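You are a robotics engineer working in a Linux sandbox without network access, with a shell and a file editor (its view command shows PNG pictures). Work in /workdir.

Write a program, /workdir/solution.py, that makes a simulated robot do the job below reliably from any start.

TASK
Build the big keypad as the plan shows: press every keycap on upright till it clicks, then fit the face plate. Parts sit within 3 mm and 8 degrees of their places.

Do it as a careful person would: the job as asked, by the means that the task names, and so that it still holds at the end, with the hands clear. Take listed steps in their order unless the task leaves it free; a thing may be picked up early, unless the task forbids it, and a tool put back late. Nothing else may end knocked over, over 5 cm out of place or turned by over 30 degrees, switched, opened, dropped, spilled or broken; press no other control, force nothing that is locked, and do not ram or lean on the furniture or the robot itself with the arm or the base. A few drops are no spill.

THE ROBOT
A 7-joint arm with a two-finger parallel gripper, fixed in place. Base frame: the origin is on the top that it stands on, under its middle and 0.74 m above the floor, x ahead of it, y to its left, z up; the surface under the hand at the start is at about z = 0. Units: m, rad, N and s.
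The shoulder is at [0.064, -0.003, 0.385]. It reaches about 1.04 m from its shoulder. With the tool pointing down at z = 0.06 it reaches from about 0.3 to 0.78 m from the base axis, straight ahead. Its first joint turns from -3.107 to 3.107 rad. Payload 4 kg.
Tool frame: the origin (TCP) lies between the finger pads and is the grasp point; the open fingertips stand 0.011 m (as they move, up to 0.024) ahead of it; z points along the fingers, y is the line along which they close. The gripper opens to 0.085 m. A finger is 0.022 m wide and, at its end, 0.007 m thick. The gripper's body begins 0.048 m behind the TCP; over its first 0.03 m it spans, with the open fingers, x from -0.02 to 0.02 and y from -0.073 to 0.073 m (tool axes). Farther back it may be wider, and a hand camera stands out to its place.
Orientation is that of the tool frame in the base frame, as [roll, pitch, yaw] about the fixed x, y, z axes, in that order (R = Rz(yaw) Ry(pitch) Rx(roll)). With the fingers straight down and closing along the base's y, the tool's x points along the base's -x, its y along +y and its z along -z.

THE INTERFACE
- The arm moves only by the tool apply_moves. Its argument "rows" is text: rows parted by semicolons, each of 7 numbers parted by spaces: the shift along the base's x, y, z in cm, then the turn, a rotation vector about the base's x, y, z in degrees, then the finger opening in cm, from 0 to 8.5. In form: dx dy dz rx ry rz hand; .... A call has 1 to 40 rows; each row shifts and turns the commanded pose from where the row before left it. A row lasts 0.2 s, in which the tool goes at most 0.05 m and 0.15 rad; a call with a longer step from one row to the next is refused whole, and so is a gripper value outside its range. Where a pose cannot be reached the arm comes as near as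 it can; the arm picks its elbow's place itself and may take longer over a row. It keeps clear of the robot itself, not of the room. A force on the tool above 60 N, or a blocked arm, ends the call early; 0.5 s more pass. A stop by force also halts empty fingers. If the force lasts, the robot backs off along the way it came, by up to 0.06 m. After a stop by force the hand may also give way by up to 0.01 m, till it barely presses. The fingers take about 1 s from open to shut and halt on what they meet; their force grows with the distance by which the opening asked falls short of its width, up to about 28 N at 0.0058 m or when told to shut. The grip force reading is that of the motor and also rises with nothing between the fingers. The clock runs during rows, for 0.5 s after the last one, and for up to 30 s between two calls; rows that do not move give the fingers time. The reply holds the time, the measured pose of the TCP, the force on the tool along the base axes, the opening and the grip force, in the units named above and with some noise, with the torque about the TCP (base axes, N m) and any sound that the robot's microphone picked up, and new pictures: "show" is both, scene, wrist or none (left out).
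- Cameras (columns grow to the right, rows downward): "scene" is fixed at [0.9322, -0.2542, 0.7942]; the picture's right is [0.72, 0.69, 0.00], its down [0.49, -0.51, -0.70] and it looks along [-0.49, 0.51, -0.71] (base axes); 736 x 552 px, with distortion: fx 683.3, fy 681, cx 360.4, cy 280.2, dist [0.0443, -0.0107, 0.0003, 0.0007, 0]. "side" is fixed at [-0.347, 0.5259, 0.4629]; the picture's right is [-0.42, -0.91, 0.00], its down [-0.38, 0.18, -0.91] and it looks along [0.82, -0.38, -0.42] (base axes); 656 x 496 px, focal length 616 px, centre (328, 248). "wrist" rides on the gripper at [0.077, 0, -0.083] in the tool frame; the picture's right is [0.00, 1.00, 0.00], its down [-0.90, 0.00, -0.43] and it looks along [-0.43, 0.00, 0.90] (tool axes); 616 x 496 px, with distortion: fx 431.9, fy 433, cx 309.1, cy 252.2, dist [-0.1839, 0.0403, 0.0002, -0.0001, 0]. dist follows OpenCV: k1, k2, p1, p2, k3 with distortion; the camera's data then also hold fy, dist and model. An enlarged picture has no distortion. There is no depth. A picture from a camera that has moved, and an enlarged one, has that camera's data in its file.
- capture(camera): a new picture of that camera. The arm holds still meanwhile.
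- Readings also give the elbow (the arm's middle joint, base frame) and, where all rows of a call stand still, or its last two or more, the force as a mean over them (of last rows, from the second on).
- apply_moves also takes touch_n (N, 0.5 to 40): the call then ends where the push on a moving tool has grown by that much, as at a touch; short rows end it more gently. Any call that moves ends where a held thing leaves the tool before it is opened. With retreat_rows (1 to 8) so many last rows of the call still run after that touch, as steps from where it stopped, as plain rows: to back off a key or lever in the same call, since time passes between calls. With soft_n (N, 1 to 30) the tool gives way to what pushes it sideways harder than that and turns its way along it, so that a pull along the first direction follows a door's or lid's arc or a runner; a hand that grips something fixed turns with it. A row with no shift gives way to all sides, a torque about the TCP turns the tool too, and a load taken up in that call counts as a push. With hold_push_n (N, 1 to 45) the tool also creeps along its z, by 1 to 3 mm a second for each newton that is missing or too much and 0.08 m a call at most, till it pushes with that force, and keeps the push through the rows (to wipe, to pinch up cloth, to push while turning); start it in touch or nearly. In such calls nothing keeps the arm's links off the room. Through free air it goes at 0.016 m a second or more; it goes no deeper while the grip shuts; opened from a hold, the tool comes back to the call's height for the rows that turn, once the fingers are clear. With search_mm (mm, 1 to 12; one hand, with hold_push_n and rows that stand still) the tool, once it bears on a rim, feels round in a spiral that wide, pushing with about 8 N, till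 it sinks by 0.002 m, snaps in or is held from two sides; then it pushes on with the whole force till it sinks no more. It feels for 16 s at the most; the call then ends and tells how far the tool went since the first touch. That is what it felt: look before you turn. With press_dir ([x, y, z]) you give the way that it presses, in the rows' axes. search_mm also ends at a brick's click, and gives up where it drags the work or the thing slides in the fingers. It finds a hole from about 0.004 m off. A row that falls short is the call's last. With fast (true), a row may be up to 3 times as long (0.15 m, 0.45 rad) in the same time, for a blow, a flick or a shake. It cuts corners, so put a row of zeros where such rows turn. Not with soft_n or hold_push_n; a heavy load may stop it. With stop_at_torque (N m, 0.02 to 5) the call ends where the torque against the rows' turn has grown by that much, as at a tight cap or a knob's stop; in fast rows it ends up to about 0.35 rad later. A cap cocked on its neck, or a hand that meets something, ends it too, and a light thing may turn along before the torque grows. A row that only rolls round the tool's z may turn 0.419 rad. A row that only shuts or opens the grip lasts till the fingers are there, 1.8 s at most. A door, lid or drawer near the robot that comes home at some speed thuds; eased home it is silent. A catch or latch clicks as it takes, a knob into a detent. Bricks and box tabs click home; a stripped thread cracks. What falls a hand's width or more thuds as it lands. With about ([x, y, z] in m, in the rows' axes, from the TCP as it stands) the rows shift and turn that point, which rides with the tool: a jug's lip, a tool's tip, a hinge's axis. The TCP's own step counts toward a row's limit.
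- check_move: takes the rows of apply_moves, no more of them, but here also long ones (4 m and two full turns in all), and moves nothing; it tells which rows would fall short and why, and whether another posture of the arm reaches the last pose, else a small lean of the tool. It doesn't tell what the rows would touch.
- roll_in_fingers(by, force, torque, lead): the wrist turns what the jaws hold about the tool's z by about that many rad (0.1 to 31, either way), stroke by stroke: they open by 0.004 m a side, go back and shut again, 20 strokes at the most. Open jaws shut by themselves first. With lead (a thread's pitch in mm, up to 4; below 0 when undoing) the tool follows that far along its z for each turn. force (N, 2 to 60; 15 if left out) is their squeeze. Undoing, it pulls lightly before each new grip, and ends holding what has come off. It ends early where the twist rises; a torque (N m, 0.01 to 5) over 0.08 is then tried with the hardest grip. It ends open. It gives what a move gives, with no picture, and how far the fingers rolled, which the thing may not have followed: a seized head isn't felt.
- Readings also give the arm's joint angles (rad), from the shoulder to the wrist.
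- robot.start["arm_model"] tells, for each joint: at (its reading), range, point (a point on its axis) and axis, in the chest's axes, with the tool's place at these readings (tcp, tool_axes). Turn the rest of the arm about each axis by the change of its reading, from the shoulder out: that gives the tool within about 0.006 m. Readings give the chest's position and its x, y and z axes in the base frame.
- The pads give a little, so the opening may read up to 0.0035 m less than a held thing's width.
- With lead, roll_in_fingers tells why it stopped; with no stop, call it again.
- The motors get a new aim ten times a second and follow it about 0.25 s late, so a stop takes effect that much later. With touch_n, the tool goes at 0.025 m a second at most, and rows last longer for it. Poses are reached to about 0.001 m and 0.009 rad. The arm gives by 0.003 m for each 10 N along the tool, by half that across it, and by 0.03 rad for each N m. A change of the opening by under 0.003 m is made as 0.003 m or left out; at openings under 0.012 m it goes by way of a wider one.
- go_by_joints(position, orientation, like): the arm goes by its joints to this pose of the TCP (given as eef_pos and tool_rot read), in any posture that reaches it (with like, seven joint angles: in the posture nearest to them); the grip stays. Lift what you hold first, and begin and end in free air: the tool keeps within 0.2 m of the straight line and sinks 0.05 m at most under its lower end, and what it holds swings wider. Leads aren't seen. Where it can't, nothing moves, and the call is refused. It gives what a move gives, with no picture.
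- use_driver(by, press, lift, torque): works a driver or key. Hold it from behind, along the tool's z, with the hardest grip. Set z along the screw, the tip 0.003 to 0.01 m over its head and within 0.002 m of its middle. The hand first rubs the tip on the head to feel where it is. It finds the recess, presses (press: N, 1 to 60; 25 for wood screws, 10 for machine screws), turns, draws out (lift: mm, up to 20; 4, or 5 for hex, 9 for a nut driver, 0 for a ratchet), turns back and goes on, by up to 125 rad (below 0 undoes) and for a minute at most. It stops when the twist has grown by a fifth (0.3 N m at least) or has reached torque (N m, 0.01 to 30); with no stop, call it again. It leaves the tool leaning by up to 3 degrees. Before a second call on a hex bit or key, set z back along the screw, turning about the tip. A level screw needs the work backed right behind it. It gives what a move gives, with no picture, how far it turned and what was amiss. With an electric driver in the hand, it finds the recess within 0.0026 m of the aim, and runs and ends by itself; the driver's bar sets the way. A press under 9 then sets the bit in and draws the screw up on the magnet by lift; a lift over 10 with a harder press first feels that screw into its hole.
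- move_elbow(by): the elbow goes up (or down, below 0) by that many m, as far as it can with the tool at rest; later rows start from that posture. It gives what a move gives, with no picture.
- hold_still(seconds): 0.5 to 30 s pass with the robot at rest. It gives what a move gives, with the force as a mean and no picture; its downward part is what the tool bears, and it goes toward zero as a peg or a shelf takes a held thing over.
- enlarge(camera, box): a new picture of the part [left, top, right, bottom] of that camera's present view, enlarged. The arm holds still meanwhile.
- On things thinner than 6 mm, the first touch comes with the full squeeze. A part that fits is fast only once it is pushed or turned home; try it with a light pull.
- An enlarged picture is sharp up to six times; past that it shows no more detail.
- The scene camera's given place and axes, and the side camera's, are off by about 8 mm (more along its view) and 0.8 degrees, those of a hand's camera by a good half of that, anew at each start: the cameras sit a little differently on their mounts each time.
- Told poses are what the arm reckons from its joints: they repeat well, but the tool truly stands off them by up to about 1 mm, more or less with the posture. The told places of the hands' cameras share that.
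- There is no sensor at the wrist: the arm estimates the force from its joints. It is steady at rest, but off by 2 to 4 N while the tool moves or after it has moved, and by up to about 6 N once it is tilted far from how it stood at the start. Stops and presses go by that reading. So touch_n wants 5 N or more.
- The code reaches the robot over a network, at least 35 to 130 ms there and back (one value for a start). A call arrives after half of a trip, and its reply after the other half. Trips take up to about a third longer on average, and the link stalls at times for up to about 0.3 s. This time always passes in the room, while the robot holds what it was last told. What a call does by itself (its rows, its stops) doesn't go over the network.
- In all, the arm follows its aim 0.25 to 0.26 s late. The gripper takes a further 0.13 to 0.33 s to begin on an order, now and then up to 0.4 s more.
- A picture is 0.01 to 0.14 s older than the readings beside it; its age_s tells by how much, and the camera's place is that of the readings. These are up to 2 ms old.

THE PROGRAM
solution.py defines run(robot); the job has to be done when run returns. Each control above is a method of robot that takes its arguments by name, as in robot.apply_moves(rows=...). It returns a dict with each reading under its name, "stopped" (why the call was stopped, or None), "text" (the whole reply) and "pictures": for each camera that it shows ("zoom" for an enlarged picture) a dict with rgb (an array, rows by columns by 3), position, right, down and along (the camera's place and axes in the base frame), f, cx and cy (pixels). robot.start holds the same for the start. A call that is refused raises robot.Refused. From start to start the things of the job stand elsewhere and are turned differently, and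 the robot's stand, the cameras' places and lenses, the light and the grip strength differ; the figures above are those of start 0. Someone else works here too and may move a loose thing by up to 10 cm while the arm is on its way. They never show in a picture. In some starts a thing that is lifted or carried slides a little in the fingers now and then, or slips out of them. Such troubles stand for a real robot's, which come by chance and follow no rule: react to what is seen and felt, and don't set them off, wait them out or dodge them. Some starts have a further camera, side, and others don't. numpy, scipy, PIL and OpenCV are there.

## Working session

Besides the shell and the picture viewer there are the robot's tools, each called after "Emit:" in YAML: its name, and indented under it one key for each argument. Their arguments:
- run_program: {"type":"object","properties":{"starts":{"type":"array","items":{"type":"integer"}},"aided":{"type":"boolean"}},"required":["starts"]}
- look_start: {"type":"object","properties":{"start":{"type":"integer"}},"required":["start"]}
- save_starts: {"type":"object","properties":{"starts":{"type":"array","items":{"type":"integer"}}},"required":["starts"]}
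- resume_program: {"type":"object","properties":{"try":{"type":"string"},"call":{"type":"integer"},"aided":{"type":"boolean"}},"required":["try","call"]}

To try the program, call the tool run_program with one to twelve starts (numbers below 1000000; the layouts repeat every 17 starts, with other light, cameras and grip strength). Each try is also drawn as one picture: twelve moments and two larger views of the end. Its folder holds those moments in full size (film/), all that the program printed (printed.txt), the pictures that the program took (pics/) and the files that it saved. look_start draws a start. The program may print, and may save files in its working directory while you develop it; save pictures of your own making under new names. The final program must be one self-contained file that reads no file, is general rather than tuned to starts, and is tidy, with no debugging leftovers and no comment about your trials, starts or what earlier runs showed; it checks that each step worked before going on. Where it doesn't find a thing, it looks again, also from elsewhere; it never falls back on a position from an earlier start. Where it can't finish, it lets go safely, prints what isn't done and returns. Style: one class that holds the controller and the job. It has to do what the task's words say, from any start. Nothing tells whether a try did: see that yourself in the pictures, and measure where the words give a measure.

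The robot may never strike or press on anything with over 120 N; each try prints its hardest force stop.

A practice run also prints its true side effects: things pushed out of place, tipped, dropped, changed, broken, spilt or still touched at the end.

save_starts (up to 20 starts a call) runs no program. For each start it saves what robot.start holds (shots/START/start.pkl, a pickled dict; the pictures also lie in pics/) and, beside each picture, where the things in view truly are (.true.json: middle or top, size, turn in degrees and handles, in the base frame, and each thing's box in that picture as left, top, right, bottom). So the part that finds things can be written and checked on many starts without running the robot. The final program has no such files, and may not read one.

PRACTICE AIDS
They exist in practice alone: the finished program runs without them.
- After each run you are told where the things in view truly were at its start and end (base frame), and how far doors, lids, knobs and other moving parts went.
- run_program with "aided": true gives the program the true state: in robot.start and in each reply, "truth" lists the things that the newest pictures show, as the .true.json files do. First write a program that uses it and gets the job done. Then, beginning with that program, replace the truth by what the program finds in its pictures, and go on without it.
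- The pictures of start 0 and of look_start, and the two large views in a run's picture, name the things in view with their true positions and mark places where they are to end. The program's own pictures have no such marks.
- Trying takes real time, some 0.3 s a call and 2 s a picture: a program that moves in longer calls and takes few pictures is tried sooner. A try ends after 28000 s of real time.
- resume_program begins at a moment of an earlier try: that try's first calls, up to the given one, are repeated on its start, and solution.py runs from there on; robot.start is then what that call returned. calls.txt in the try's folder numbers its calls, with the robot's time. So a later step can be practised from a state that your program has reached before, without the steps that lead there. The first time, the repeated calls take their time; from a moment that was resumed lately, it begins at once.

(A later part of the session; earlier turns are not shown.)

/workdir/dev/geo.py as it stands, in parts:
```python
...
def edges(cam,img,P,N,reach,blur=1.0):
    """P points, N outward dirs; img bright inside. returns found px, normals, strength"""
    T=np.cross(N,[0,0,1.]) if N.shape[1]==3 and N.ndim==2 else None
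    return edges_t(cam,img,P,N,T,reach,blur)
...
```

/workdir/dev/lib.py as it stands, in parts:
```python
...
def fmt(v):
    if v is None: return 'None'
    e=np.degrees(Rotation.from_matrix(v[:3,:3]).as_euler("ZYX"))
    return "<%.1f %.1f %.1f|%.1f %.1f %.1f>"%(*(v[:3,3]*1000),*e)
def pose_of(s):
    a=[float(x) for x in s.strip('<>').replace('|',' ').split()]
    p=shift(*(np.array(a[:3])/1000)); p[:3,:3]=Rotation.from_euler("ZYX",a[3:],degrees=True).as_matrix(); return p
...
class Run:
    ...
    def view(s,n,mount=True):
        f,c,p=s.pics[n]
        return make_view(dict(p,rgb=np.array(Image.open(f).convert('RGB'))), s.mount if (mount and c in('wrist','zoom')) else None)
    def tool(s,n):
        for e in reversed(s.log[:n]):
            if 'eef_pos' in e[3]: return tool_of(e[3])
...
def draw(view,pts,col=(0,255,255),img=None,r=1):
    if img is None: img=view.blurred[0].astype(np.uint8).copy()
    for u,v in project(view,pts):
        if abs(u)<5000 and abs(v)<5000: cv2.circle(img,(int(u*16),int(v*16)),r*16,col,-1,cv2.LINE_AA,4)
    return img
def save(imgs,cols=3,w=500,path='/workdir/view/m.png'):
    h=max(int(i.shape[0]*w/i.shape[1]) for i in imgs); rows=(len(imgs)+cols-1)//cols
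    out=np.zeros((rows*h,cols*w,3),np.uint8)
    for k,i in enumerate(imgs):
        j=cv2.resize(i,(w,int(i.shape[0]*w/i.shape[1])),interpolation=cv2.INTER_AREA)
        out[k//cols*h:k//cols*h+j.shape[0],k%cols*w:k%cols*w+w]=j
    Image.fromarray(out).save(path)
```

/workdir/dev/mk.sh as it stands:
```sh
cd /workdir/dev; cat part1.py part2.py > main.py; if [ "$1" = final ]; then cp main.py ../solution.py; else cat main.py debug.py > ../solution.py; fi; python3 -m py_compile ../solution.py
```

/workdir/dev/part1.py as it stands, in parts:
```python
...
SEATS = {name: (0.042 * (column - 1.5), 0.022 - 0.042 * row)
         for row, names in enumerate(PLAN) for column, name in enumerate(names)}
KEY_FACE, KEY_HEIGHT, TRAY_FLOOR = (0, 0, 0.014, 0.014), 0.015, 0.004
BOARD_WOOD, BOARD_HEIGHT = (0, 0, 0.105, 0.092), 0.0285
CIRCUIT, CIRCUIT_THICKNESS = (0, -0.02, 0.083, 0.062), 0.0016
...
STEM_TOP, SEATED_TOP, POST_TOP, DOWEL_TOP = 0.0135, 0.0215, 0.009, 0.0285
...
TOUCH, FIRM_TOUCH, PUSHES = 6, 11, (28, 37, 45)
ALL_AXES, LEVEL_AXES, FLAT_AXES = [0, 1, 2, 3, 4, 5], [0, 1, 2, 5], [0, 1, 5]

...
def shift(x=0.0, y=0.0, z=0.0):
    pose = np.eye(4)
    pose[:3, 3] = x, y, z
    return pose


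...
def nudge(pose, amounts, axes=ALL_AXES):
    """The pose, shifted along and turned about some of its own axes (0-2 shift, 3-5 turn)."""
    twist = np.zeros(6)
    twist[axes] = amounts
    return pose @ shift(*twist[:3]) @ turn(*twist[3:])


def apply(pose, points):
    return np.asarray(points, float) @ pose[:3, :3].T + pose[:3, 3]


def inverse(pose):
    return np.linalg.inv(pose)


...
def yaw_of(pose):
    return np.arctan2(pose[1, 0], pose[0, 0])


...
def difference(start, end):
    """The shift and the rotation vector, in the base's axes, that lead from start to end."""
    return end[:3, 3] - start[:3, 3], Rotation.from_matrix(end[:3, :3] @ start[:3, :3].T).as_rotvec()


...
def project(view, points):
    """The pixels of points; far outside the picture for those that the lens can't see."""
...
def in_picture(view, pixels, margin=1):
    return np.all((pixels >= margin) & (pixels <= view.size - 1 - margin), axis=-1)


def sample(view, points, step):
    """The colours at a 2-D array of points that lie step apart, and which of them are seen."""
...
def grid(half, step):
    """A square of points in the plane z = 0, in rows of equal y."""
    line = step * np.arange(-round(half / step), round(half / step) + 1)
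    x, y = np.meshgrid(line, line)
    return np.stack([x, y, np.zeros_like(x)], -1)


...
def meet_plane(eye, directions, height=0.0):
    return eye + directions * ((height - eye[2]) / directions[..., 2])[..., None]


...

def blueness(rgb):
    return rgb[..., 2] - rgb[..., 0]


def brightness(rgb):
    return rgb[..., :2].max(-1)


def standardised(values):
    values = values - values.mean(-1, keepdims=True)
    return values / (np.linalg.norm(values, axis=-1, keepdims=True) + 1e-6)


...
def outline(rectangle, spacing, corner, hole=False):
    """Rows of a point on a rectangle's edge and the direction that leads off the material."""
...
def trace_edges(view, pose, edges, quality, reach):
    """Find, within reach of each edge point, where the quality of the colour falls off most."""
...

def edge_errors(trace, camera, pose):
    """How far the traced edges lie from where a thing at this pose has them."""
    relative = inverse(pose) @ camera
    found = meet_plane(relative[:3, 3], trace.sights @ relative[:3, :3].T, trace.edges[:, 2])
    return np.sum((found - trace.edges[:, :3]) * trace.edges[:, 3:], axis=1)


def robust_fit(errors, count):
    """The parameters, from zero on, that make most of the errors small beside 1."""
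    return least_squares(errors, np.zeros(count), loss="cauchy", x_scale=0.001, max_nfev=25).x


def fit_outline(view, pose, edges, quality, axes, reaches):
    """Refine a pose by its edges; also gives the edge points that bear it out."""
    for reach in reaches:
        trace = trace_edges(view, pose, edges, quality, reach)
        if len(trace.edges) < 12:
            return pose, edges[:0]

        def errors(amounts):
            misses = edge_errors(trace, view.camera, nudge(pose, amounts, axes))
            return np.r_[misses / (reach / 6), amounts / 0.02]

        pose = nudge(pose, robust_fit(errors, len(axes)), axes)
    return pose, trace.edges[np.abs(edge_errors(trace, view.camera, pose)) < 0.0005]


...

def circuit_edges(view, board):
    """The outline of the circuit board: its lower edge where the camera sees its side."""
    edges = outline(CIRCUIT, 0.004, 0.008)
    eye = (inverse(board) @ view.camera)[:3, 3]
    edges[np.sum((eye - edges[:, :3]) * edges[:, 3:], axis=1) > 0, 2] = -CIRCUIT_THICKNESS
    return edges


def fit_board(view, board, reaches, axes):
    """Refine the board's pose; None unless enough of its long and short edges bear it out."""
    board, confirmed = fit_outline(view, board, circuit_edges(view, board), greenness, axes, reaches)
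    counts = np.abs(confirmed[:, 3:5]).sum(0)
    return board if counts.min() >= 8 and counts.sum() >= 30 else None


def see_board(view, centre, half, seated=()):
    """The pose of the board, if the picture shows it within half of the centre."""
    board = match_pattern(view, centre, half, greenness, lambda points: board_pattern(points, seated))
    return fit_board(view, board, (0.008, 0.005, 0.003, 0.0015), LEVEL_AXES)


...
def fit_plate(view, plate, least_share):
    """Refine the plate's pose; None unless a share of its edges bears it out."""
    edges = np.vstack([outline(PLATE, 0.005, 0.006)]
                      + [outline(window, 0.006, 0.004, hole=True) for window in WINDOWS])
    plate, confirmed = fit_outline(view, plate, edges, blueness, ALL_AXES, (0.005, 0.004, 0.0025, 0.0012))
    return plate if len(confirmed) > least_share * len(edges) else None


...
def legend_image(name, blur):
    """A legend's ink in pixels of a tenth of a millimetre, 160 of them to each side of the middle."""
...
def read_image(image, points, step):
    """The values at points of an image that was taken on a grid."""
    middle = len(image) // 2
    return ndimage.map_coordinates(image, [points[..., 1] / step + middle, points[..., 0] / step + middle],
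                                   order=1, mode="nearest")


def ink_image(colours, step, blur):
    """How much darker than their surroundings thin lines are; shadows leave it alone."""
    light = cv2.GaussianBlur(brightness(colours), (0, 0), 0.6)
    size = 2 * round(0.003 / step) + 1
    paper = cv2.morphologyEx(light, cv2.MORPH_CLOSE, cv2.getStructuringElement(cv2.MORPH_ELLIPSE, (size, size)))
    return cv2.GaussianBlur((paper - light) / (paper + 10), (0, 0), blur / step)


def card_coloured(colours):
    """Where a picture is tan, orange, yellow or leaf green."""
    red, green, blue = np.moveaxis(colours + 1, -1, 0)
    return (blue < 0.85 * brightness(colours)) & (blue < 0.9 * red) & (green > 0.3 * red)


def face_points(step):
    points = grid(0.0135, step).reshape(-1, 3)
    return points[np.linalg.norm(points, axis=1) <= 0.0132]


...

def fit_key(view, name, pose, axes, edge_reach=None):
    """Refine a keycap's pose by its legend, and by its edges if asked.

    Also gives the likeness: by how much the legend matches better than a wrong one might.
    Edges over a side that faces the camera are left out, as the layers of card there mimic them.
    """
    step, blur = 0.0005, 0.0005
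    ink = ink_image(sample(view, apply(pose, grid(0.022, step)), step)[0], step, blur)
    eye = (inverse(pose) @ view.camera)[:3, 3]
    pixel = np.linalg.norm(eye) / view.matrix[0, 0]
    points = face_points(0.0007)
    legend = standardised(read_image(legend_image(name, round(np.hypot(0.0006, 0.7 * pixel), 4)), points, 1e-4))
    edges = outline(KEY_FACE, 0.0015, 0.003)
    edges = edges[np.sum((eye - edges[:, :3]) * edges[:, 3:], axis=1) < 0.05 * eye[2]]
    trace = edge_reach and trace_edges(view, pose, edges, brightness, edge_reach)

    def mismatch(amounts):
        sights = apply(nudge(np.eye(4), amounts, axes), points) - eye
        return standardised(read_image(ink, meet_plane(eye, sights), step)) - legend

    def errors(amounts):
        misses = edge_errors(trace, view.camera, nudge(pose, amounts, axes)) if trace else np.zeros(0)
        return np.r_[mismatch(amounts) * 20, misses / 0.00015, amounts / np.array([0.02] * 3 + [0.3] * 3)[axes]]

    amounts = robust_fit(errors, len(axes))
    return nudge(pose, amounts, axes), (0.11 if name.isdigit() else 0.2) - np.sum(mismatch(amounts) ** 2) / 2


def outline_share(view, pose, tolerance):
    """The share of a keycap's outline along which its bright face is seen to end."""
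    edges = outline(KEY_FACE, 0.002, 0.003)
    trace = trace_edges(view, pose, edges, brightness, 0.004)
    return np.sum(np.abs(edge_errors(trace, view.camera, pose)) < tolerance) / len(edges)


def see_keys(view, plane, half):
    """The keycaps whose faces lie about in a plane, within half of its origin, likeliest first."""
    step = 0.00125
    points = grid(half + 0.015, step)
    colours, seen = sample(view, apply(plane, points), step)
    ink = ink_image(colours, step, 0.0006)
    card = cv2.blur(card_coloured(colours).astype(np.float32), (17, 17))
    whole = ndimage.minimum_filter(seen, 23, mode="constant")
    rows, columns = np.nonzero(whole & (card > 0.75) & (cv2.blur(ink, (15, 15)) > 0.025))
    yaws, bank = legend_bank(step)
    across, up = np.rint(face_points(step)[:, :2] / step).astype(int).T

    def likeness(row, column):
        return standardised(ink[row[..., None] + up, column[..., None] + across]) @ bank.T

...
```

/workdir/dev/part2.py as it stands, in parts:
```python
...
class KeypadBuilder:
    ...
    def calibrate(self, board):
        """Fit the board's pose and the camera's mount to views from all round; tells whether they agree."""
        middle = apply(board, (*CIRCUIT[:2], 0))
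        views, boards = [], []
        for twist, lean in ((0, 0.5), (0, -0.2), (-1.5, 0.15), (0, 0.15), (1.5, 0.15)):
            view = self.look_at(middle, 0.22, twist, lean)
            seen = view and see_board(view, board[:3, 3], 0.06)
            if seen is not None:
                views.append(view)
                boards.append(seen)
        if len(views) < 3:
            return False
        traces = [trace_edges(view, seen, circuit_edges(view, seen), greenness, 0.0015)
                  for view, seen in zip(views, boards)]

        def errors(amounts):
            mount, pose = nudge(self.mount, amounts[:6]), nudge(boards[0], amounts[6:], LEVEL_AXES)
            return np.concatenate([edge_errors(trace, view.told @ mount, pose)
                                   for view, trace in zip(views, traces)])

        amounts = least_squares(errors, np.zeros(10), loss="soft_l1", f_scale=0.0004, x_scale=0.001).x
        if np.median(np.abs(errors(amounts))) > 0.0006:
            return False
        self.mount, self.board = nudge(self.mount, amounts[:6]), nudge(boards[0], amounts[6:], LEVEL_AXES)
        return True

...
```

```bash
cd /workdir/dev; cat > heldset.py <<'E'
from lib import *
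import re
def held_cases(runs):
    out=[]
    for r in runs:
        R=Run(r); first=False; cnt={}; pre=None
        for l in open(R.dir+'/printed.txt'):
            m=re.match(r'\s+grasp\(plan\(.*?\) (<.*?>).*?#(\d+)-',l)
            if m: pre=(int(m[2]),pose_of(m[1]))
            if l.startswith('pick_key') and '<' in l: first=True
            m=re.match(r'\s+measure_held_key\((\w+) (<.*?>)\) #\d+-(\d+)',l)
            if m and first:
                first=False; h=pose_of(m[2]); k=(m[1],round(yaw_of(h)/1.57)); cnt[k]=cnt.get(k,0)+1
                if cnt[k]<=1 and pre and pre[0] in R.pics and not(r.startswith('006') and int(m[3])>1440):
                    a,b=R.view(int(m[3])),R.view(pre[0])
                    for v in(a,b): v.blurred[0]=v.blurred[0].astype(np.uint8)
                    out.append((r,m[1],h,int(m[3]),a,R.tool(int(m[3])),b,pre[1]))
    return out
def load():
    C=pickle.load(open('/workdir/dev/held.pkl','rb'))
    for c in C:
        for v in (c[4],c[6]): v.blurred[0]=v.blurred[0].astype(np.float32)
    return C
if __name__=='__main__':
    C=held_cases(['009_start0','009_start1/','009_start15']); print(len(C)); pickle.dump(C,open('held.pkl','wb'))
E
python3 heldset.py
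cat > t13.py <<'E'
from lib import *
from heldset import load
C=load()
def ink2(colours, step, blur, rad):
    light = cv2.GaussianBlur(brightness(colours), (0, 0), 0.6)
    size = 2 * round(rad / step) + 1
    paper = cv2.morphologyEx(light, cv2.MORPH_CLOSE, cv2.getStructuringElement(cv2.MORPH_ELLIPSE, (size, size)))
    return cv2.GaussianBlur((paper - light) / (paper + 10), (0, 0), blur / step)
def fit2(view,name,pose,axes,rad,step,blur,near,v0,p0,scale=20):
    ink = ink2(sample(view, apply(pose, grid(0.02, step)), step)[0], step, blur,rad)
    ink0 = ink2(sample(v0, apply(p0, grid(0.02, step)), step)[0], step, blur,rad)
    eye = (inverse(pose) @ view.camera)[:3, 3]
    points = grid(0.0135,0.0005).reshape(-1,3)
    points = points[(read_image(legend_image(name,near),points,1e-4)>25)&(np.abs(points).max(1)<0.0128)]
    legend = standardised(read_image(ink0, points, step))
    def mismatch(amounts):
        sights = apply(nudge(np.eye(4), amounts, axes), points) - eye
        return standardised(read_image(ink, meet_plane(eye, sights), step)) - legend
    def errors(amounts):
        return np.r_[mismatch(amounts) * scale,  amounts / np.array([0.02] * 3 + [0.3] * 3)[axes]]
    amounts = robust_fit(errors, len(axes))
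    return nudge(pose, amounts, axes), 1-np.sum(mismatch(amounts) ** 2) / 2
if __name__=='__main__':
  for rad,step,blur,near in [(0.003,0.0005,0.0005,0.001),(0.002,0.0005,0.0005,0.001),(0.002,0.0005,0.0005,0.0006),(0.002,0.00025,0.0003,0.0006),(0.002,0.00025,0.0004,0.0008)]:
    D=[];S=[]
    for r,name,h,n,v,t,v0,p0 in C:
        across=np.abs(h[1,:2]).argmax(); axes=[0,1,2,3+across,5]
        p=t@h
        for _ in range(2): p,s=fit2(v,name,p,axes,rad,step,blur,near,v0,p0)
        d,w=difference(h,inverse(t)@p); D.append(np.r_[d*1000,np.degrees(w)[1:]]); S.append(s)
    D=np.array(D); print(rad,step,blur,near,'mean',D.mean(0).round(2),'std',D.std(0).round(2),'max',np.abs(D).max(0).round(1),'score min %.2f med %.2f'%(min(S),np.median(S)))
  for c,d,s in zip(C,D,S): print(c[0],c[1],round(yaw_of(c[2])/1.57),d.round(1),round(s,2))
E
python3 t13.py
```

```text
33
0.003 0.0005 0.0005 0.001 mean [ 0.17  0.29  0.13  0.05 -0.14] std [0.54 0.54 0.48 0.35 0.65] max [1.1 1.5 1.3 0.8 1.4] score min 0.86 med 0.98
0.002 0.0005 0.0005 0.001 mean [ 0.33  0.28 -0.06  0.16 -0.14] std [0.57 0.54 0.52 0.32 0.63] max [1.6 1.5 1.2 0.8 1.4] score min 0.91 med 0.98
0.002 0.0005 0.0005 0.0006 mean [ 0.32  0.28 -0.05  0.13 -0.16] std [0.61 0.54 0.57 0.35 0.65] max [1.7 1.5 1.5 1.  1.5] score min 0.87 med 0.98
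0.002 0.00025 0.0003 0.0006 mean [ 0.12  0.21  0.18  0.02 -0.17] std [0.74 0.52 0.82 0.41 0.65] max [3.2 1.5 4.3 1.8 1.2] score min 0.48 med 0.99
0.002 0.00025 0.0004 0.0008 mean [ 0.24  0.28  0.03  0.1  -0.12] std [0.46 0.54 0.36 0.22 0.63] max [1.  1.5 0.9 0.5 1.2] score min 0.96 med 0.99
009_start0 9 1 [-0.  -0.4  0.2  0.2 -0.8] 1.0
009_start0 Confirm 1 [-0.1 -0.1 -0.1  0.2 -0.7] 0.97
009_start0 6 1 [ 0.9  0.6 -0.1  0.2 -0.4] 0.99
009_start0 4 1 [ 0.6 -0.3 -0.4  0.5 -0.9] 0.98
009_start0 2 0 [-0.5  0.7  0.2 -0.3 -0.5] 0.99
009_start0 3 1 [-0.3  1.   0.6 -0.3 -0.7] 0.99
009_start0 Cancel 1 [ 0.4 -0.2  0.3  0.2 -0.8] 0.97
009_start0 8 1 [ 0.4  0.1 -0.2  0.2 -1.2] 0.96
009_start1/ Confirm 1 [0.3 1.5 0.1 0.1 0.5] 0.97
009_start1/ 9 1 [ 0.3  0.7 -0.2  0.3  0.2] 0.99
009_start1/ 6 1 [ 0.5  0.2 -0.5  0.1  0.3] 0.99
009_start1/ 3 1 [-0.4  0.6  0.8 -0.5  0.4] 1.0
009_start1/ Confirm 0 [ 0.5 -0.  -0.3  0.4  0.1] 0.99
009_start1/ 3 0 [ 0.3  0.2 -0.4 -0.1  0.5] 1.0
009_start1/ 8 0 [ 0.1  0.2 -0.   0.2  0.4] 1.0
009_start1/ 9 0 [ 0.9  0.6  0.5 -0.1  0.9] 0.98
009_start1/ 6 0 [ 0.2 -1.  -0.3  0.   0. ] 1.0
009_start1/ Cancel 1 [-0.   0.4 -0.3  0.2  0.1] 0.97
009_start1/ 1 -2 [-0.3  0.9 -0.2  0.1  0.6] 0.99
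009_start1/ 4 1 [ 0.7 -0.1 -0.4  0.2  1.1] 0.99
009_start1/ 4 0 [ 0.5 -1.   0.5  0.4  0.2] 1.0
009_start1/ 2 0 [-0.9 -0.1 -0.2  0.1 -0. ] 1.0
009_start1/ 7 1 [-0.5  0.3  0.9 -0.   0.5] 1.0
009_start1/ 7 0 [ 0.5  0.1 -0.  -0.  -0. ] 1.0
009_start1/ Clear 1 [ 0.2 -0.1  0.2  0.2  0.6] 1.0
009_start1/ Clear 0 [0.2 0.4 0.  0.1 0.2] 0.99
009_start1/ 5 -1 [-0.2  0.4  0.   0.5  0. ] 0.98
009_start1/ 5 0 [ 0.4 -0.2  0.3 -0.1  0.1] 1.0
009_start15 9 1 [ 0.5  1.5  0.1 -0.1 -0.9] 1.0
009_start15 6 1 [ 1.   0.6 -0.3  0.3 -0.4] 0.99
009_start15 4 1 [ 0.8  0.3 -0.5  0.3 -1.1] 0.98
009_start15 2 0 [ 1.   0.6  0.3  0.1 -1. ] 0.99
009_start15 3 1 [ 0.2  0.6  0.4 -0.2 -1.2] 0.99
```

```bash
cd /workdir/dev; grep -n -B12 "^check_keys" ../runs/009_start1/printed.txt | grep -E "BOARD|check_keys" | head; cat > t14.py <<'E'
from lib import *
R=Run('009_start1/')
ns=[n for n in R.pics if 469<=n<=482]; print([(n,R.pics[n][1]) for n in ns])
imgs=[]
for n in ns:
    v=R.view(n)
    if R.pics[n][1]=='wrist':
        b=fit_board(v,R.board,(0.005,0.003,0.0015),FLAT_AXES); print(n,fmt(b)); continue
    img=None
    for name in SEATS:
        seat=b@shift(*SEATS[name],SEATED_TOP)
        p,s=fit_key(v,name,seat,LEVEL_AXES,0.0012)
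        print(n,name,round(s,3),fmt(inverse(seat)@p))
        img=draw(v,apply(seat,outline(KEY_FACE,0.002,0)[:,:3]),img=img)
    imgs.append(img)
imgs.append(R.view(61).blurred[0].astype(np.uint8))
save(imgs,2,700)
E
python3 t14.py; grep -A3 "#58-60" ../runs/009_start1/printed.txt | cut -c1-200
```

```text
313-      BOARD <270.6 -400.1 28.9|-90.4 0.0 0.0>
316-      BOARD <270.7 -398.9 28.9|-89.4 0.0 0.0>
318-      BOARD <270.6 -400.2 28.9|-90.4 0.0 0.0>
319:check_keys() #469-482 t734 -> [Cancel Confirm 4 2 Clear 8 1 3]
[(472, 'wrist'), (473, 'zoom'), (477, 'wrist'), (478, 'zoom'), (481, 'wrist'), (482, 'zoom')]
472 <270.6 -400.1 28.9|-90.4 0.0 0.0>
473 1 0.099 <0.6 0.0 1.0|0.3 0.0 0.0>
473 2 0.095 <0.8 -0.6 3.3|-0.1 0.0 0.0>
473 3 0.096 <0.0 -0.6 2.9|-0.2 0.0 0.0>
473 Cancel 0.17 <0.1 -0.2 0.6|1.5 0.0 0.0>
473 4 0.101 <1.1 0.2 2.3|0.4 0.0 0.0>
473 5 0.097 <0.7 0.1 3.3|-1.0 0.0 0.0>
473 6 0.095 <-0.1 -0.0 3.2|-0.7 0.0 0.0>
473 Clear 0.182 <-0.5 -0.1 2.2|-0.1 0.0 0.0>
473 7 0.084 <1.5 0.9 3.7|0.3 0.0 0.0>
473 8 0.082 <0.7 0.9 3.4|-0.2 0.0 0.0>
473 9 0.089 <-0.2 0.9 3.4|-0.1 0.0 0.0>
473 Confirm 0.159 <-0.4 0.4 1.7|-0.2 0.0 0.0>
477 <270.8 -398.9 28.9|-89.4 0.0 0.0>
478 1 0.092 <2.0 0.6 1.6|-0.5 0.0 0.0>
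478 2 0.092 <1.7 -0.2 1.9|-0.9 0.0 0.0>
478 3 0.095 <1.2 -0.9 1.5|-1.2 0.0 0.0>
478 Cancel 0.171 <1.7 -1.2 -1.0|0.8 0.0 0.0>
478 4 0.099 <1.6 1.0 2.6|-0.4 0.0 0.0>
478 5 0.09 <1.1 0.3 3.0|-1.8 0.0 0.0>
478 6 0.082 <0.4 -0.5 3.6|-1.6 0.0 0.0>
478 Clear 0.187 <0.4 -1.2 0.7|-1.1 0.0 0.0>
478 7 0.096 <0.7 1.5 2.0|-0.8 0.0 0.0>
478 8 0.091 <0.2 0.7 1.8|-0.9 0.0 0.0>
478 9 0.091 <-0.4 0.4 3.6|-0.8 0.0 0.0>
478 Confirm 0.108 <-0.5 -0.8 1.6|-1.0 0.0 0.0>
481 <270.6 -400.2 28.9|-90.4 0.0 0.0>
482 1 0.101 <0.1 -0.2 0.8|0.3 0.0 0.0>
482 2 0.093 <0.3 -0.8 3.2|0.0 0.0 0.0>
482 3 0.092 <-0.4 -0.9 3.6|-0.2 0.0 0.0>
482 Cancel 0.169 <-0.3 -0.3 1.2|1.7 0.0 0.0>
482 4 0.096 <0.8 -0.1 2.7|0.5 0.0 0.0>
482 5 0.099 <0.3 -0.1 3.5|-0.9 0.0 0.0>
482 6 0.086 <-0.7 -0.2 4.4|-0.7 0.0 0.0>
482 Clear 0.175 <-1.1 -0.2 3.3|-0.1 0.0 0.0>
482 7 0.059 <0.6 0.5 2.6|0.1 0.0 0.0>
482 8 0.073 <0.2 0.7 3.6|-0.1 0.0 0.0>
482 9 0.073 <-0.9 1.1 5.3|-0.0 0.0 0.0>
482 Confirm 0.16 <-0.7 0.2 1.9|-0.3 0.0 0.0>
  approach([..88] 0.038) #58-60 t109 -> plan(side 1 lean 0 depth 10.5 cost 0.06)
  measure_key(view 9 <239.0 -219.9 18.1|-102.0 0.0 0.0> [0 1 2 3 4 5]) #61-61 t109 -> None
pick_key(9) #58-61 t109 -> None
take_stock(view) #64-64 t112 -> None
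```

View /workdir/view/m.png

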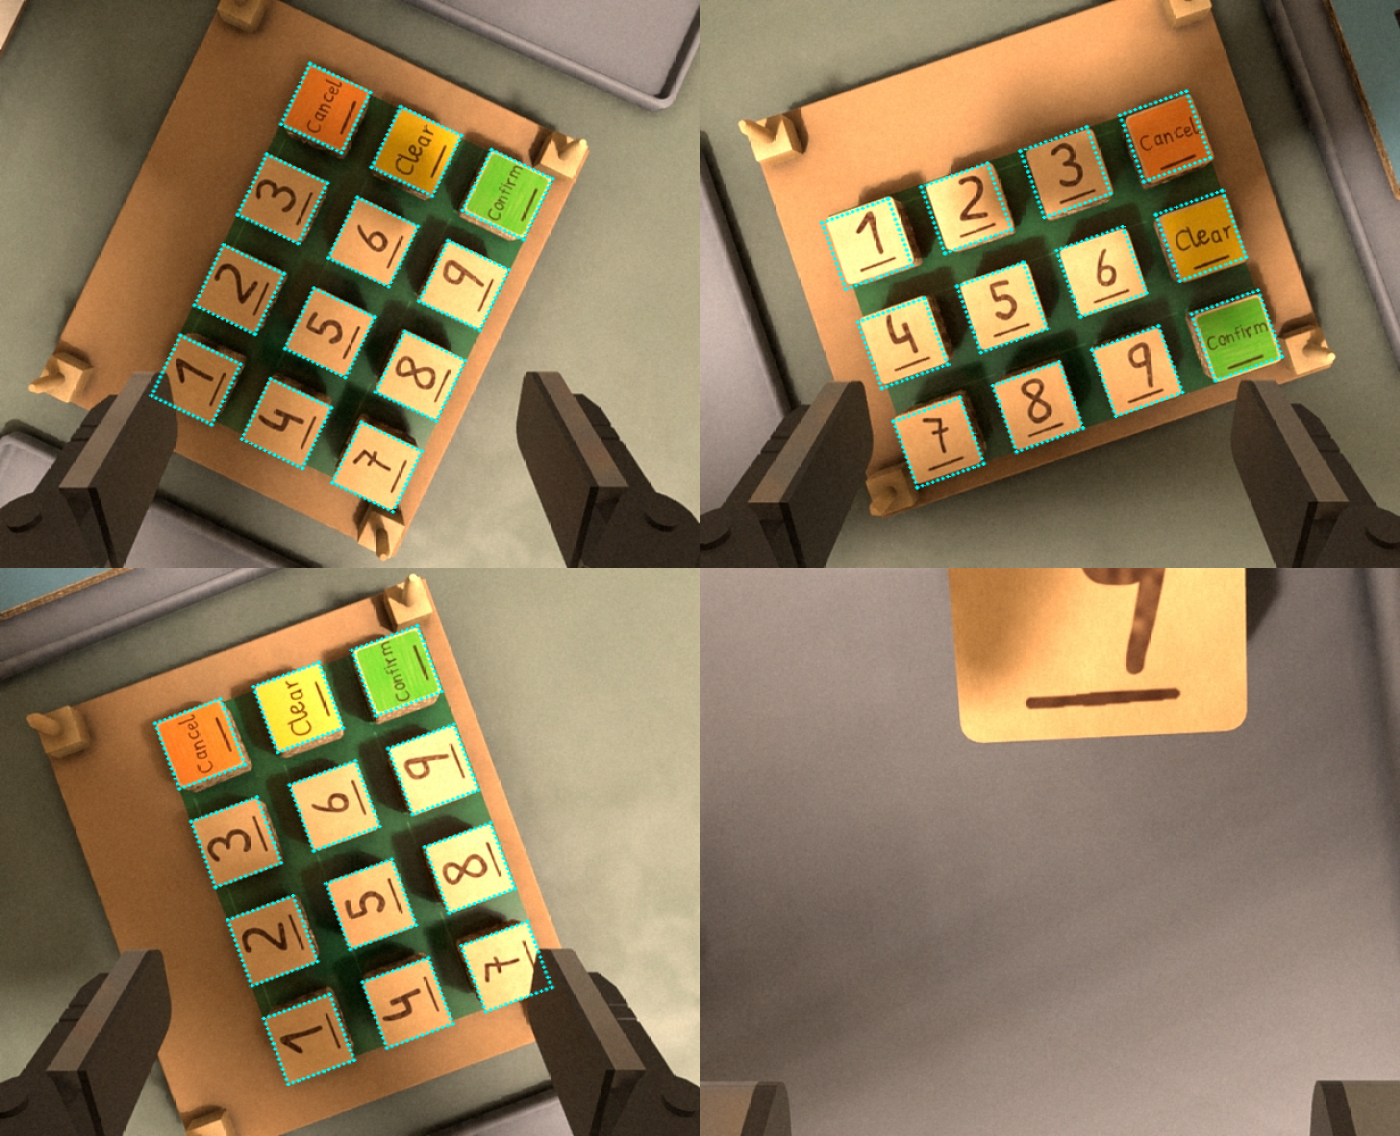

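```bash
cd /workdir/dev; cat > t15.py <<'E'
from lib import *
R=Run('009_start0')
imgs=[R.view(n).blurred[0].astype(np.uint8) for n in (189,286,404)]
R2=Run('009_start15')
ns=sorted(n for n in R2.pics if R2.pics[n][1]=='wrist')
for n in ns[::-1]:
    v=R2.view(n)
    if in_picture(v,project(v,R2.board[:3,3]),150): imgs.append(v.blurred[0].astype(np.uint8)); print(n); break
save(imgs,2,700)
E
python3 t15.py; tail -5 ../runs/009_start0/printed.txt | cut -c1-200
```

```text
635
                         ~~~~~~~~~~~~~~~~~~~~~~^^^^^^^^^^^^^^^^^^^^^^^^^^^^^^^^^^^^^^^^^^^^^^^^^^^
  File "solution.py", line 1235, in call
    if self.t > LIMIT: raise SystemError("time limit")
                       ^^^^^^^^^^^^^^^^^^^^^^^^^^^^^^^
SystemError: time limit
```

View /workdir/view/m.png

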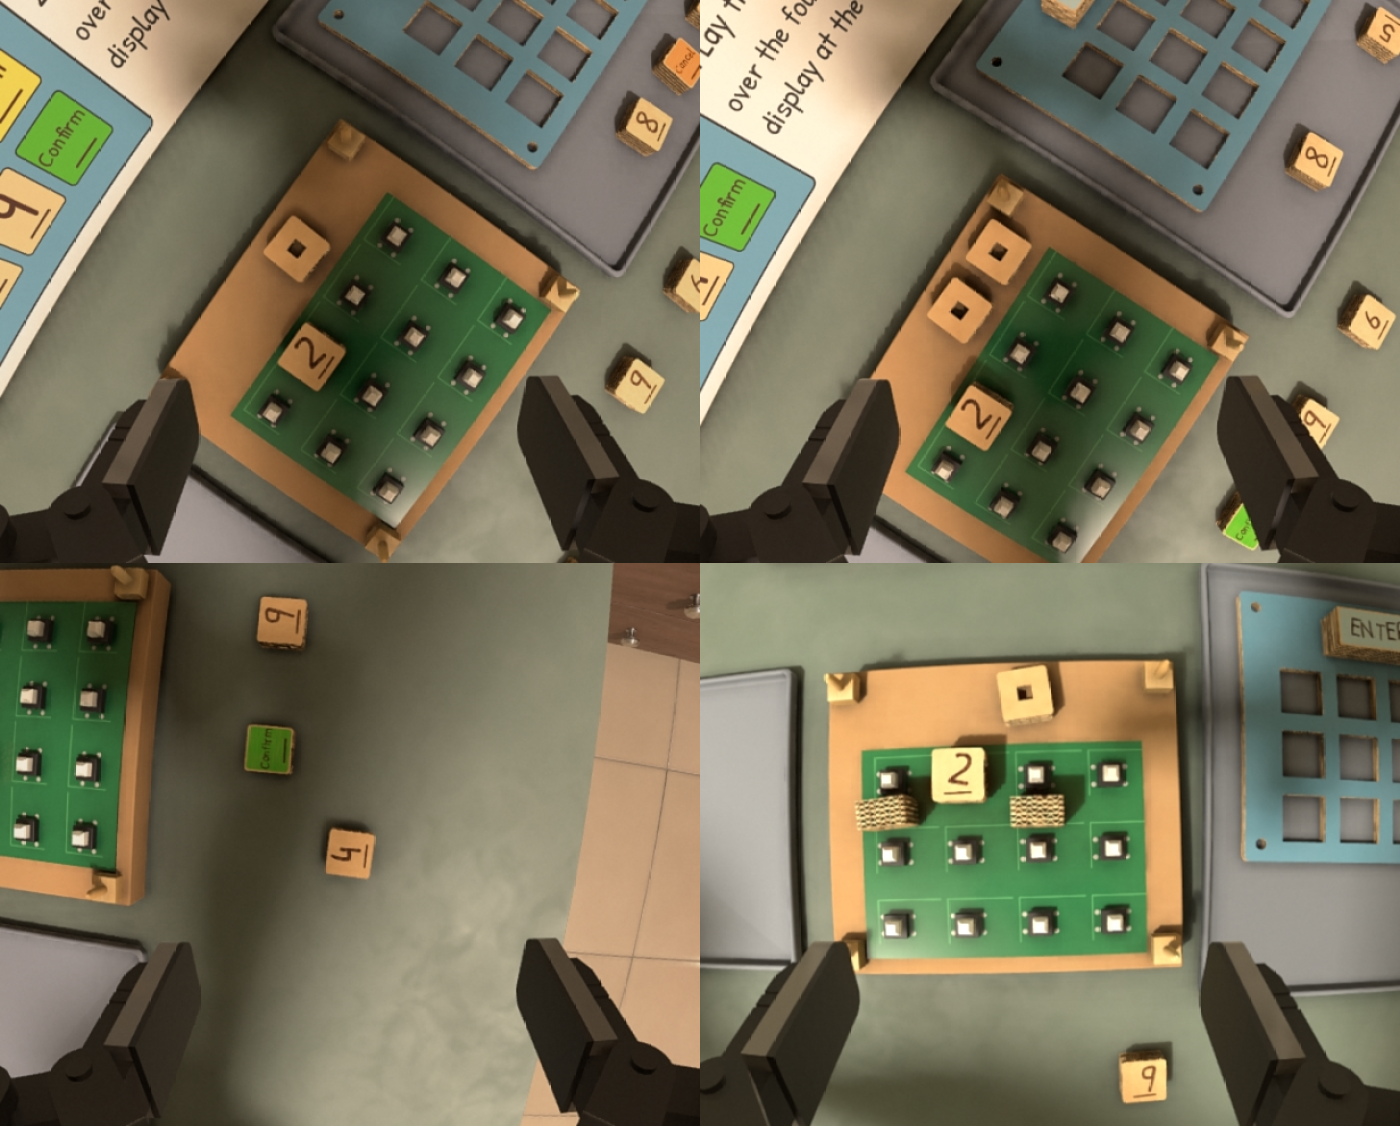

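```bash
cd /workdir/dev; cp part1.py part1_v2.py; cp part2.py part2_v2.py; python3 - <<'E'
s=open('part1.py').read()

s=s.replace('''def blueness(rgb):
    return rgb[..., 2] - rgb[..., 0]
''','''def redness(rgb):
    return rgb[..., 0] - rgb[..., 1]


def blueness(rgb):
    return rgb[..., 2] - rgb[..., 0]
''')

a=s.index('def edge_errors'); 
s=s[:a]+'''def trace_outlines(view, pose, outlines, reach):
    """One trace of several pairs of edges and the quality of colour that ends at them."""
    traces = [trace_edges(view, pose, edges, quality, reach) for edges, quality in outlines]
    return SimpleNamespace(edges=np.vstack([trace.edges for trace in traces]),
                           sights=np.vstack([trace.sights for trace in traces]))


'''+s[a:]
s=s.replace('def fit_outline(view, pose, edges, quality, axes, reaches):','def fit_outlines(view, pose, outlines, axes, reaches):')
s=s.replace('''        trace = trace_edges(view, pose, edges, quality, reach)
        if len(trace.edges) < 12:
            return pose, edges[:0]
''','''        trace = trace_outlines(view, pose, outlines, reach)
        if len(trace.edges) < 12:
            break
''')
a=s.index('def circuit_edges'); b=s.index('def see_board')
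s=s[:a]+'''def facing(edges, eye):
    """How far an eye stands before the sides under some edges."""
    return np.sum((eye - edges[:, :3]) * edges[:, 3:], axis=1)


def board_outlines(view, board):
    """The edges at which the camera sees the circuit board and the wood end."""
    eye = (inverse(board) @ view.camera)[:3, 3]
    circuit, wood = outline(CIRCUIT, 0.004, 0.008), outline(BOARD_WOOD, 0.005, 0.03)
    circuit[facing(circuit, eye) > 0, 2] = wood[:, 2] = -CIRCUIT_THICKNESS
    return (circuit, greenness), (wood[facing(wood, eye) < 0], redness)


def fit_board(view, board, reaches, axes):
    """Refine the board's pose; None unless enough of its long and short edges bear it out."""
    board, confirmed = fit_outlines(view, board, board_outlines(view, board), axes, reaches)
    counts = np.abs(confirmed[:, 3:5]).sum(0)
    return board if counts.min() >= 8 and counts.sum() >= 30 else None


'''+s[b:]
s=s.replace('fit_outline(view, plate, edges, blueness, ALL_AXES,','fit_outlines(view, plate, [(edges, blueness)], ALL_AXES,')
open('part1.py','w').write(s)
s=open('part2.py').read()
s=s.replace('''        traces = [trace_edges(view, seen, circuit_edges(view, seen), greenness, 0.0015)
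                  for view, seen in zip(views, boards)]''','''        traces = [trace_outlines(view, seen, board_outlines(view, seen), 0.0015)
                  for view, seen in zip(views, boards)]''')
open('part2.py','w').write(s)
E
sh mk.sh; cat > t16.py <<'E'
from lib import *
import re
for r in ('009_start0','009_start1/','009_start15'):
    R=Run(r); m=[re.match(r'calibrate.*#(\d+)-(\d+)',l) for l in open(R.dir+'/printed.txt')]; m=[x for x in m if x][0]
    views=[R.view(n,False) for n in R.pics if int(m[1])<n<=int(m[2])]
    boards=[see_board(v,R.board[:3,3],0.06) for v in views]
    for mode in (slice(0,1),slice(0,2)):
        traces=[trace_outlines(v,b,board_outlines(v,b)[mode],0.0015) for v,b in zip(views,boards)]
        def errors(a):
            mount,pose=nudge(np.eye(4),a[:6]),nudge(boards[0],a[6:],LEVEL_AXES)
            return np.concatenate([edge_errors(t,v.told@mount,pose) for v,t in zip(views,traces)])
        a=least_squares(errors,np.zeros(10),loss='soft_l1',f_scale=0.0004,x_scale=0.001).x
        print(r,fmt(nudge(np.eye(4),a[:6])),fmt(nudge(boards[0],a[6:],LEVEL_AXES)),np.median(np.abs(errors(a))).round(5))
    e=errors(a); E=np.vstack([t.edges for t in traces]); wood=(np.abs(E[:,0])>0.1)|(np.abs(E[:,1])>0.09)
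    for nrm in ((1,0),(-1,0),(0,1),(0,-1)):
        k=np.all(E[:,3:5]==nrm,1); print('  ',nrm,'pcb %.2f wood %.2f (%d, sd %.2f)'%(np.median(e[k&~wood])*1e3,np.median(e[k&wood])*1e3,(k&wood).sum(),np.std(e[k&wood])*1e3))
    mount=nudge(np.eye(4),a[:6]); R.mount=mount; board=nudge(boards[0],a[6:],LEVEL_AXES)
    out=[]
    for l in open(R.dir+'/printed.txt'):
        m=re.match(r'\s+track_board\(view\) #(\d+)',l)
        if m and int(m[1])<484:
            b=fit_board(R.view(int(m[1])),board,(0.005,0.003,0.0015),FLAT_AXES)
            out.append('x' if b is None else '%.1f,%.1f,%.1f'%(*((inverse(board)@b)[:2,3]*1e3),np.degrees(yaw_of(inverse(board)@b))))
    print('  ',' '.join(out))
E
python3 t16.py
```

```text
009_start0 <-2.4 -0.8 -6.9|-0.0 0.2 0.5> <449.5 270.3 29.1|0.6 0.0 0.0> 8e-05
009_start0 <-1.9 -0.6 -7.3|0.3 0.1 0.6> <449.6 270.3 29.0|0.3 0.0 0.0> 0.00017
   (1, 0) pcb 0.25 wood -0.13 (127, sd 0.12)
   (-1, 0) pcb 0.27 wood -0.11 (152, sd 0.20)
   (0, 1) pcb 0.09 wood -0.14 (189, sd 0.10)
   (0, -1) pcb 0.19 wood -0.18 (210, sd 0.18)
   -0.5,-0.2,0.0 -0.2,-0.3,0.0 -0.1,-0.2,0.0 0.2,0.3,-0.1 0.0,0.2,-0.0 -0.1,0.4,-0.0 -0.4,0.5,-0.0 0.5,-0.2,-0.0 0.6,-0.2,-0.0 0.1,-0.1,-0.1 0.3,0.1,-0.2 -0.0,-0.4,-0.0 -0.0,-0.5,-0.1 0.2,0.2,-0.1 0.5,0.4,-0.0 0.3,0.4,-0.1 0.2,0.2,-0.0 0.0,0.5,-0.1
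009_start1/ <2.9 -0.5 -11.9|0.4 -0.2 0.2> <270.7 -400.3 28.9|-90.2 0.0 0.0> 0.00011
009_start1/ <3.6 -0.1 -12.2|0.7 -0.4 0.3> <270.6 -400.4 28.8|-90.6 0.0 0.0> 0.00016
   (1, 0) pcb 0.11 wood -0.09 (123, sd 0.15)
   (-1, 0) pcb 0.19 wood -0.14 (142, sd 0.30)
   (0, 1) pcb 0.10 wood -0.10 (194, sd 0.16)
   (0, -1) pcb 0.09 wood -0.14 (205, sd 0.32)
   0.7,0.9,-0.0 0.7,0.5,0.0 0.1,-0.1,-0.0 -0.3,0.3,-0.1 -0.4,0.3,-0.1 0.1,0.4,0.0 -0.4,-0.3,-0.1 0.5,-0.7,-0.0 0.6,-0.1,-0.1 -0.3,-0.5,-0.2 -0.6,-0.0,-0.2 -0.4,-0.8,-0.2 0.3,-1.2,-0.1 -0.0,-1.6,-0.2 -0.3,0.0,-0.1 -0.1,-1.4,-0.3 0.2,-1.5,-0.2 0.1,0.1,-0.2 -0.1,-1.5,-0.2 -1.6,-1.3,-0.0 0.9,-1.3,-0.1 0.5,-1.5,-0.2 -0.4,0.1,-0.1 0.5,-1.6,-0.1 0.1,0.2,-0.2 -0.7,-0.2,-0.2 -0.3,-0.7,-0.1 0.3,-1.0,-0.2 -0.2,0.2,-0.2 0.2,-1.2,-0.1 -0.4,0.1,-0.2 -0.2,0.1,-0.2 -0.5,-0.1,-0.2 -0.2,0.2,-0.2
009_start15 <3.9 -1.3 3.0|-0.8 0.7 -0.3> <450.2 269.6 28.3|1.0 0.0 0.0> 9e-05
009_start15 <4.6 -1.1 2.6|-0.4 0.5 -0.3> <450.3 269.5 28.1|0.6 0.0 0.0> 0.00015
   (1, 0) pcb 0.13 wood -0.07 (129, sd 0.12)
   (-1, 0) pcb 0.25 wood -0.14 (164, sd 0.17)
   (0, 1) pcb 0.09 wood -0.12 (195, sd 0.20)
   (0, -1) pcb 0.16 wood -0.15 (210, sd 0.23)
   -0.6,-0.0,0.0 -0.2,-0.2,0.0 -0.3,0.6,-0.0 0.2,0.6,-0.0 0.1,0.5,0.0 0.1,0.6,-0.0 0.5,0.1,-0.0 0.2,-0.5,-0.0 0.4,-0.6,-0.1 0.3,-0.7,-0.1 0.4,-0.4,-0.0 0.1,0.6,-0.0 -0.0,0.6,0.0 -0.0,0.6,0.0 -0.1,0.6,-0.0 0.1,0.5,-0.0 0.3,0.5,0.0 -0.1,0.7,-0.0 -0.0,0.7,-0.0 0.1,0.6,0.0
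```

```bash
cd /workdir/dev; python3 - <<'E'
s=open('part1.py').read()
a=s.index('def ink_image'); b=s.index('def card_coloured')
s=s[:a]+'''def ink_image(view, plane, half, step=FINE, blur=0.0004):
    """How much darker than their surroundings thin lines on a plane are; shadows leave it alone."""
    light = cv2.GaussianBlur(brightness(sample(view, apply(plane, grid(half, step)), step)[0]), (0, 0), 0.6)
    size = 2 * int(np.ceil(0.002 / step)) + 1
    paper = cv2.morphologyEx(light, cv2.MORPH_CLOSE, cv2.getStructuringElement(cv2.MORPH_ELLIPSE, (size, size)))
    return cv2.GaussianBlur((paper - light) / (paper + 10), (0, 0), blur / step)


'''+s[b:]
a=s.index('def fit_key'); b=s.index('def outline_share')
s=s[:a]+'''def align_ink(view, pose, axes, points, wanted, trace=None):
    """Refine a face's pose till the ink at its points is as wanted; also gives the likeness."""
    ink, eye = ink_image(view, pose, 0.02), (inverse(pose) @ view.camera)[:3, 3]
    wanted = standardised(wanted)

    def mismatch(amounts):
        sights = apply(nudge(np.eye(4), amounts, axes), points) - eye
        return standardised(read_image(ink, meet_plane(eye, sights), FINE)) - wanted

    def errors(amounts):
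        misses = edge_errors(trace, view.camera, nudge(pose, amounts, axes)) if trace else np.zeros(0)
        return np.r_[mismatch(amounts) * 20, misses / 0.00015, amounts / np.array([0.02] * 3 + [0.3] * 3)[axes]]

    amounts = robust_fit(errors, len(axes))
    return nudge(pose, amounts, axes), 1 - np.sum(mismatch(amounts) ** 2) / 2


def fit_key(view, name, pose, axes, edge_reach=None):
    """Refine a keycap's pose by its legend, and by its edges if asked.

    Also gives a score: by how much the legend matches better than a wrong one might.
    Edges over a side that faces the camera are left out, as the layers of card there mimic them.
    """
    eye = (inverse(pose) @ view.camera)[:3, 3]
    blur = round(np.hypot(0.0005, 0.7 * np.linalg.norm(eye) / view.matrix[0, 0]), 4)
    points, edges = face_points(0.0007), outline(KEY_FACE, 0.0015, 0.003)
    trace = edge_reach and trace_edges(view, pose, edges[facing(edges, eye) < 0.05 * eye[2]], brightness, edge_reach)
    pose, likeness = align_ink(view, pose, axes, points, read_image(legend_image(name, blur), points, 1e-4), trace)
    return pose, likeness - (0.89 if name.isdigit() else 0.8)


'''+s[b:]
s=s.replace("    ink = ink_image(colours, step, 0.0006)\n","    ink = ink_image(view, plane, half + 0.015, step, 0.0006)\n")
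s+='''

def follow_held_key(view, key, expected, across):
    """The pose of a held keycap, by the ink seen on it before, or None.

    It may have slid between the pads, and swivelled about its axis across them.
    """
    points = grid(0.0125, 0.0005).reshape(-1, 3)
    points = points[read_image(legend_image(key.name, 0.0008), points, 1e-4) > 25]
    wanted = read_image(key.ink, points, FINE)
    fits = []
    for swivel in (0, 0.2, -0.2, 0.4, -0.4, 0.6, -0.6):
        pose = nudge(expected, [swivel], [3 + across])
        scores = cv2.matchTemplate(ink_image(view, pose, 0.027), key.ink, cv2.TM_CCOEFF_NORMED)
        pose = nudge(pose, FINE * (np.array(cv2.minMaxLoc(scores)[3]) - len(scores) // 2), [0, 1])
        for _ in range(2):
            pose, likeness = align_ink(view, pose, LEVEL_AXES + [3 + across], points, wanted)
        fits.append((likeness, pose))
        if likeness > 0.95:
            break
    likeness, pose = max(fits, key=lambda fit: fit[0])
    return pose if likeness > 0.85 else None
'''
s=s.replace('''ALL_AXES, LEVEL_AXES, FLAT_AXES =''','''FINE = 0.00025  # the grain at which a legend is looked at closely
ALL_AXES, LEVEL_AXES, FLAT_AXES =''')
open('part1.py','w').write(s)
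E
sh mk.sh; cat > t13.py <<'E'
from lib import *
from heldset import load
import time
C=load(); D=[]; t0=time.time(); rng=np.random.default_rng(0); M=[]
for r,name,h,n,v,t,v0,p0 in C:
    key=SimpleNamespace(name=name,ink=ink_image(v0,p0,0.0125)); across=np.abs(h[1,:2]).argmax()
    p=follow_held_key(v,key,t@h,across)
    d,w=difference(h,inverse(t)@p); D.append(np.r_[d*1000,np.degrees(w)[1:]])
    for k in range(3):
        e=t@shift(rng.uniform(-.006,.006),0,rng.uniform(-.008,.002))@h; e=nudge(e,[rng.uniform(-.45,.45)],[3+across])
        q=follow_held_key(v,key,e,across)
        M.append(9 if q is None else np.linalg.norm(difference(p,q)[0])*1000)
D=np.array(D); print('mean',D.mean(0).round(2),'std',D.std(0).round(2),'max',np.abs(D).max(0).round(1),time.time()-t0); print(np.sort(M)[-12:].round(2))
E
python3 t13.py; cat t1.py; cat t5.py
```

```text
mean [ 0.22  0.28  0.06  0.09 -0.12] std [0.46 0.54 0.36 0.24 0.63] max [1.  1.5 0.9 0.7 1.2] 18.903977632522583
[0.84 0.97 1.01 1.03 1.07 1.21 1.24 1.38 1.49 1.65 1.81 2.32]
from main import *
import pickle,json,time,glob
from geo import load
for i in range(17):
    s=pickle.load(open(f'../shots/{i}/start.pkl','rb'))
    v=make_view(s['pictures']['wrist']); c=meet_plane(v.camera[:3,3],v.camera[:3,2],0.018)
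    t0=time.time(); ks=see_keys(v,shift(*c),0.34); t1=time.time()
    g=[match_pattern(make_view(s['pictures'][c]),(0.06,0,BOARD_HEIGHT),0.7,greenness,board_pattern)[:2,3].round(2) for c in('scene','side')]
    print(i,f'{t1-t0:.1f} {time.time()-t1:.1f}',*g,' '.join(f'{k.name}:{k.score:.2f}' for k in ks))
from lib import *
R=Run(sys.argv[1])
for n,name,kw,rep,_ in R.log:
    if 'elbow' in rep and 'eef_pos' in rep and (('blocked' in str(rep['stopped'])) or n in map(int,sys.argv[2:])):
        T=tool_of(rep); w=apply(T,(0,0,-0.3095)); e=np.array(rep['elbow'])
        print(n,name[:5],'E',e.round(3),'W',w.round(3),fmt(T),rep['joint angles'],str(rep['stopped'])[18:58])
```

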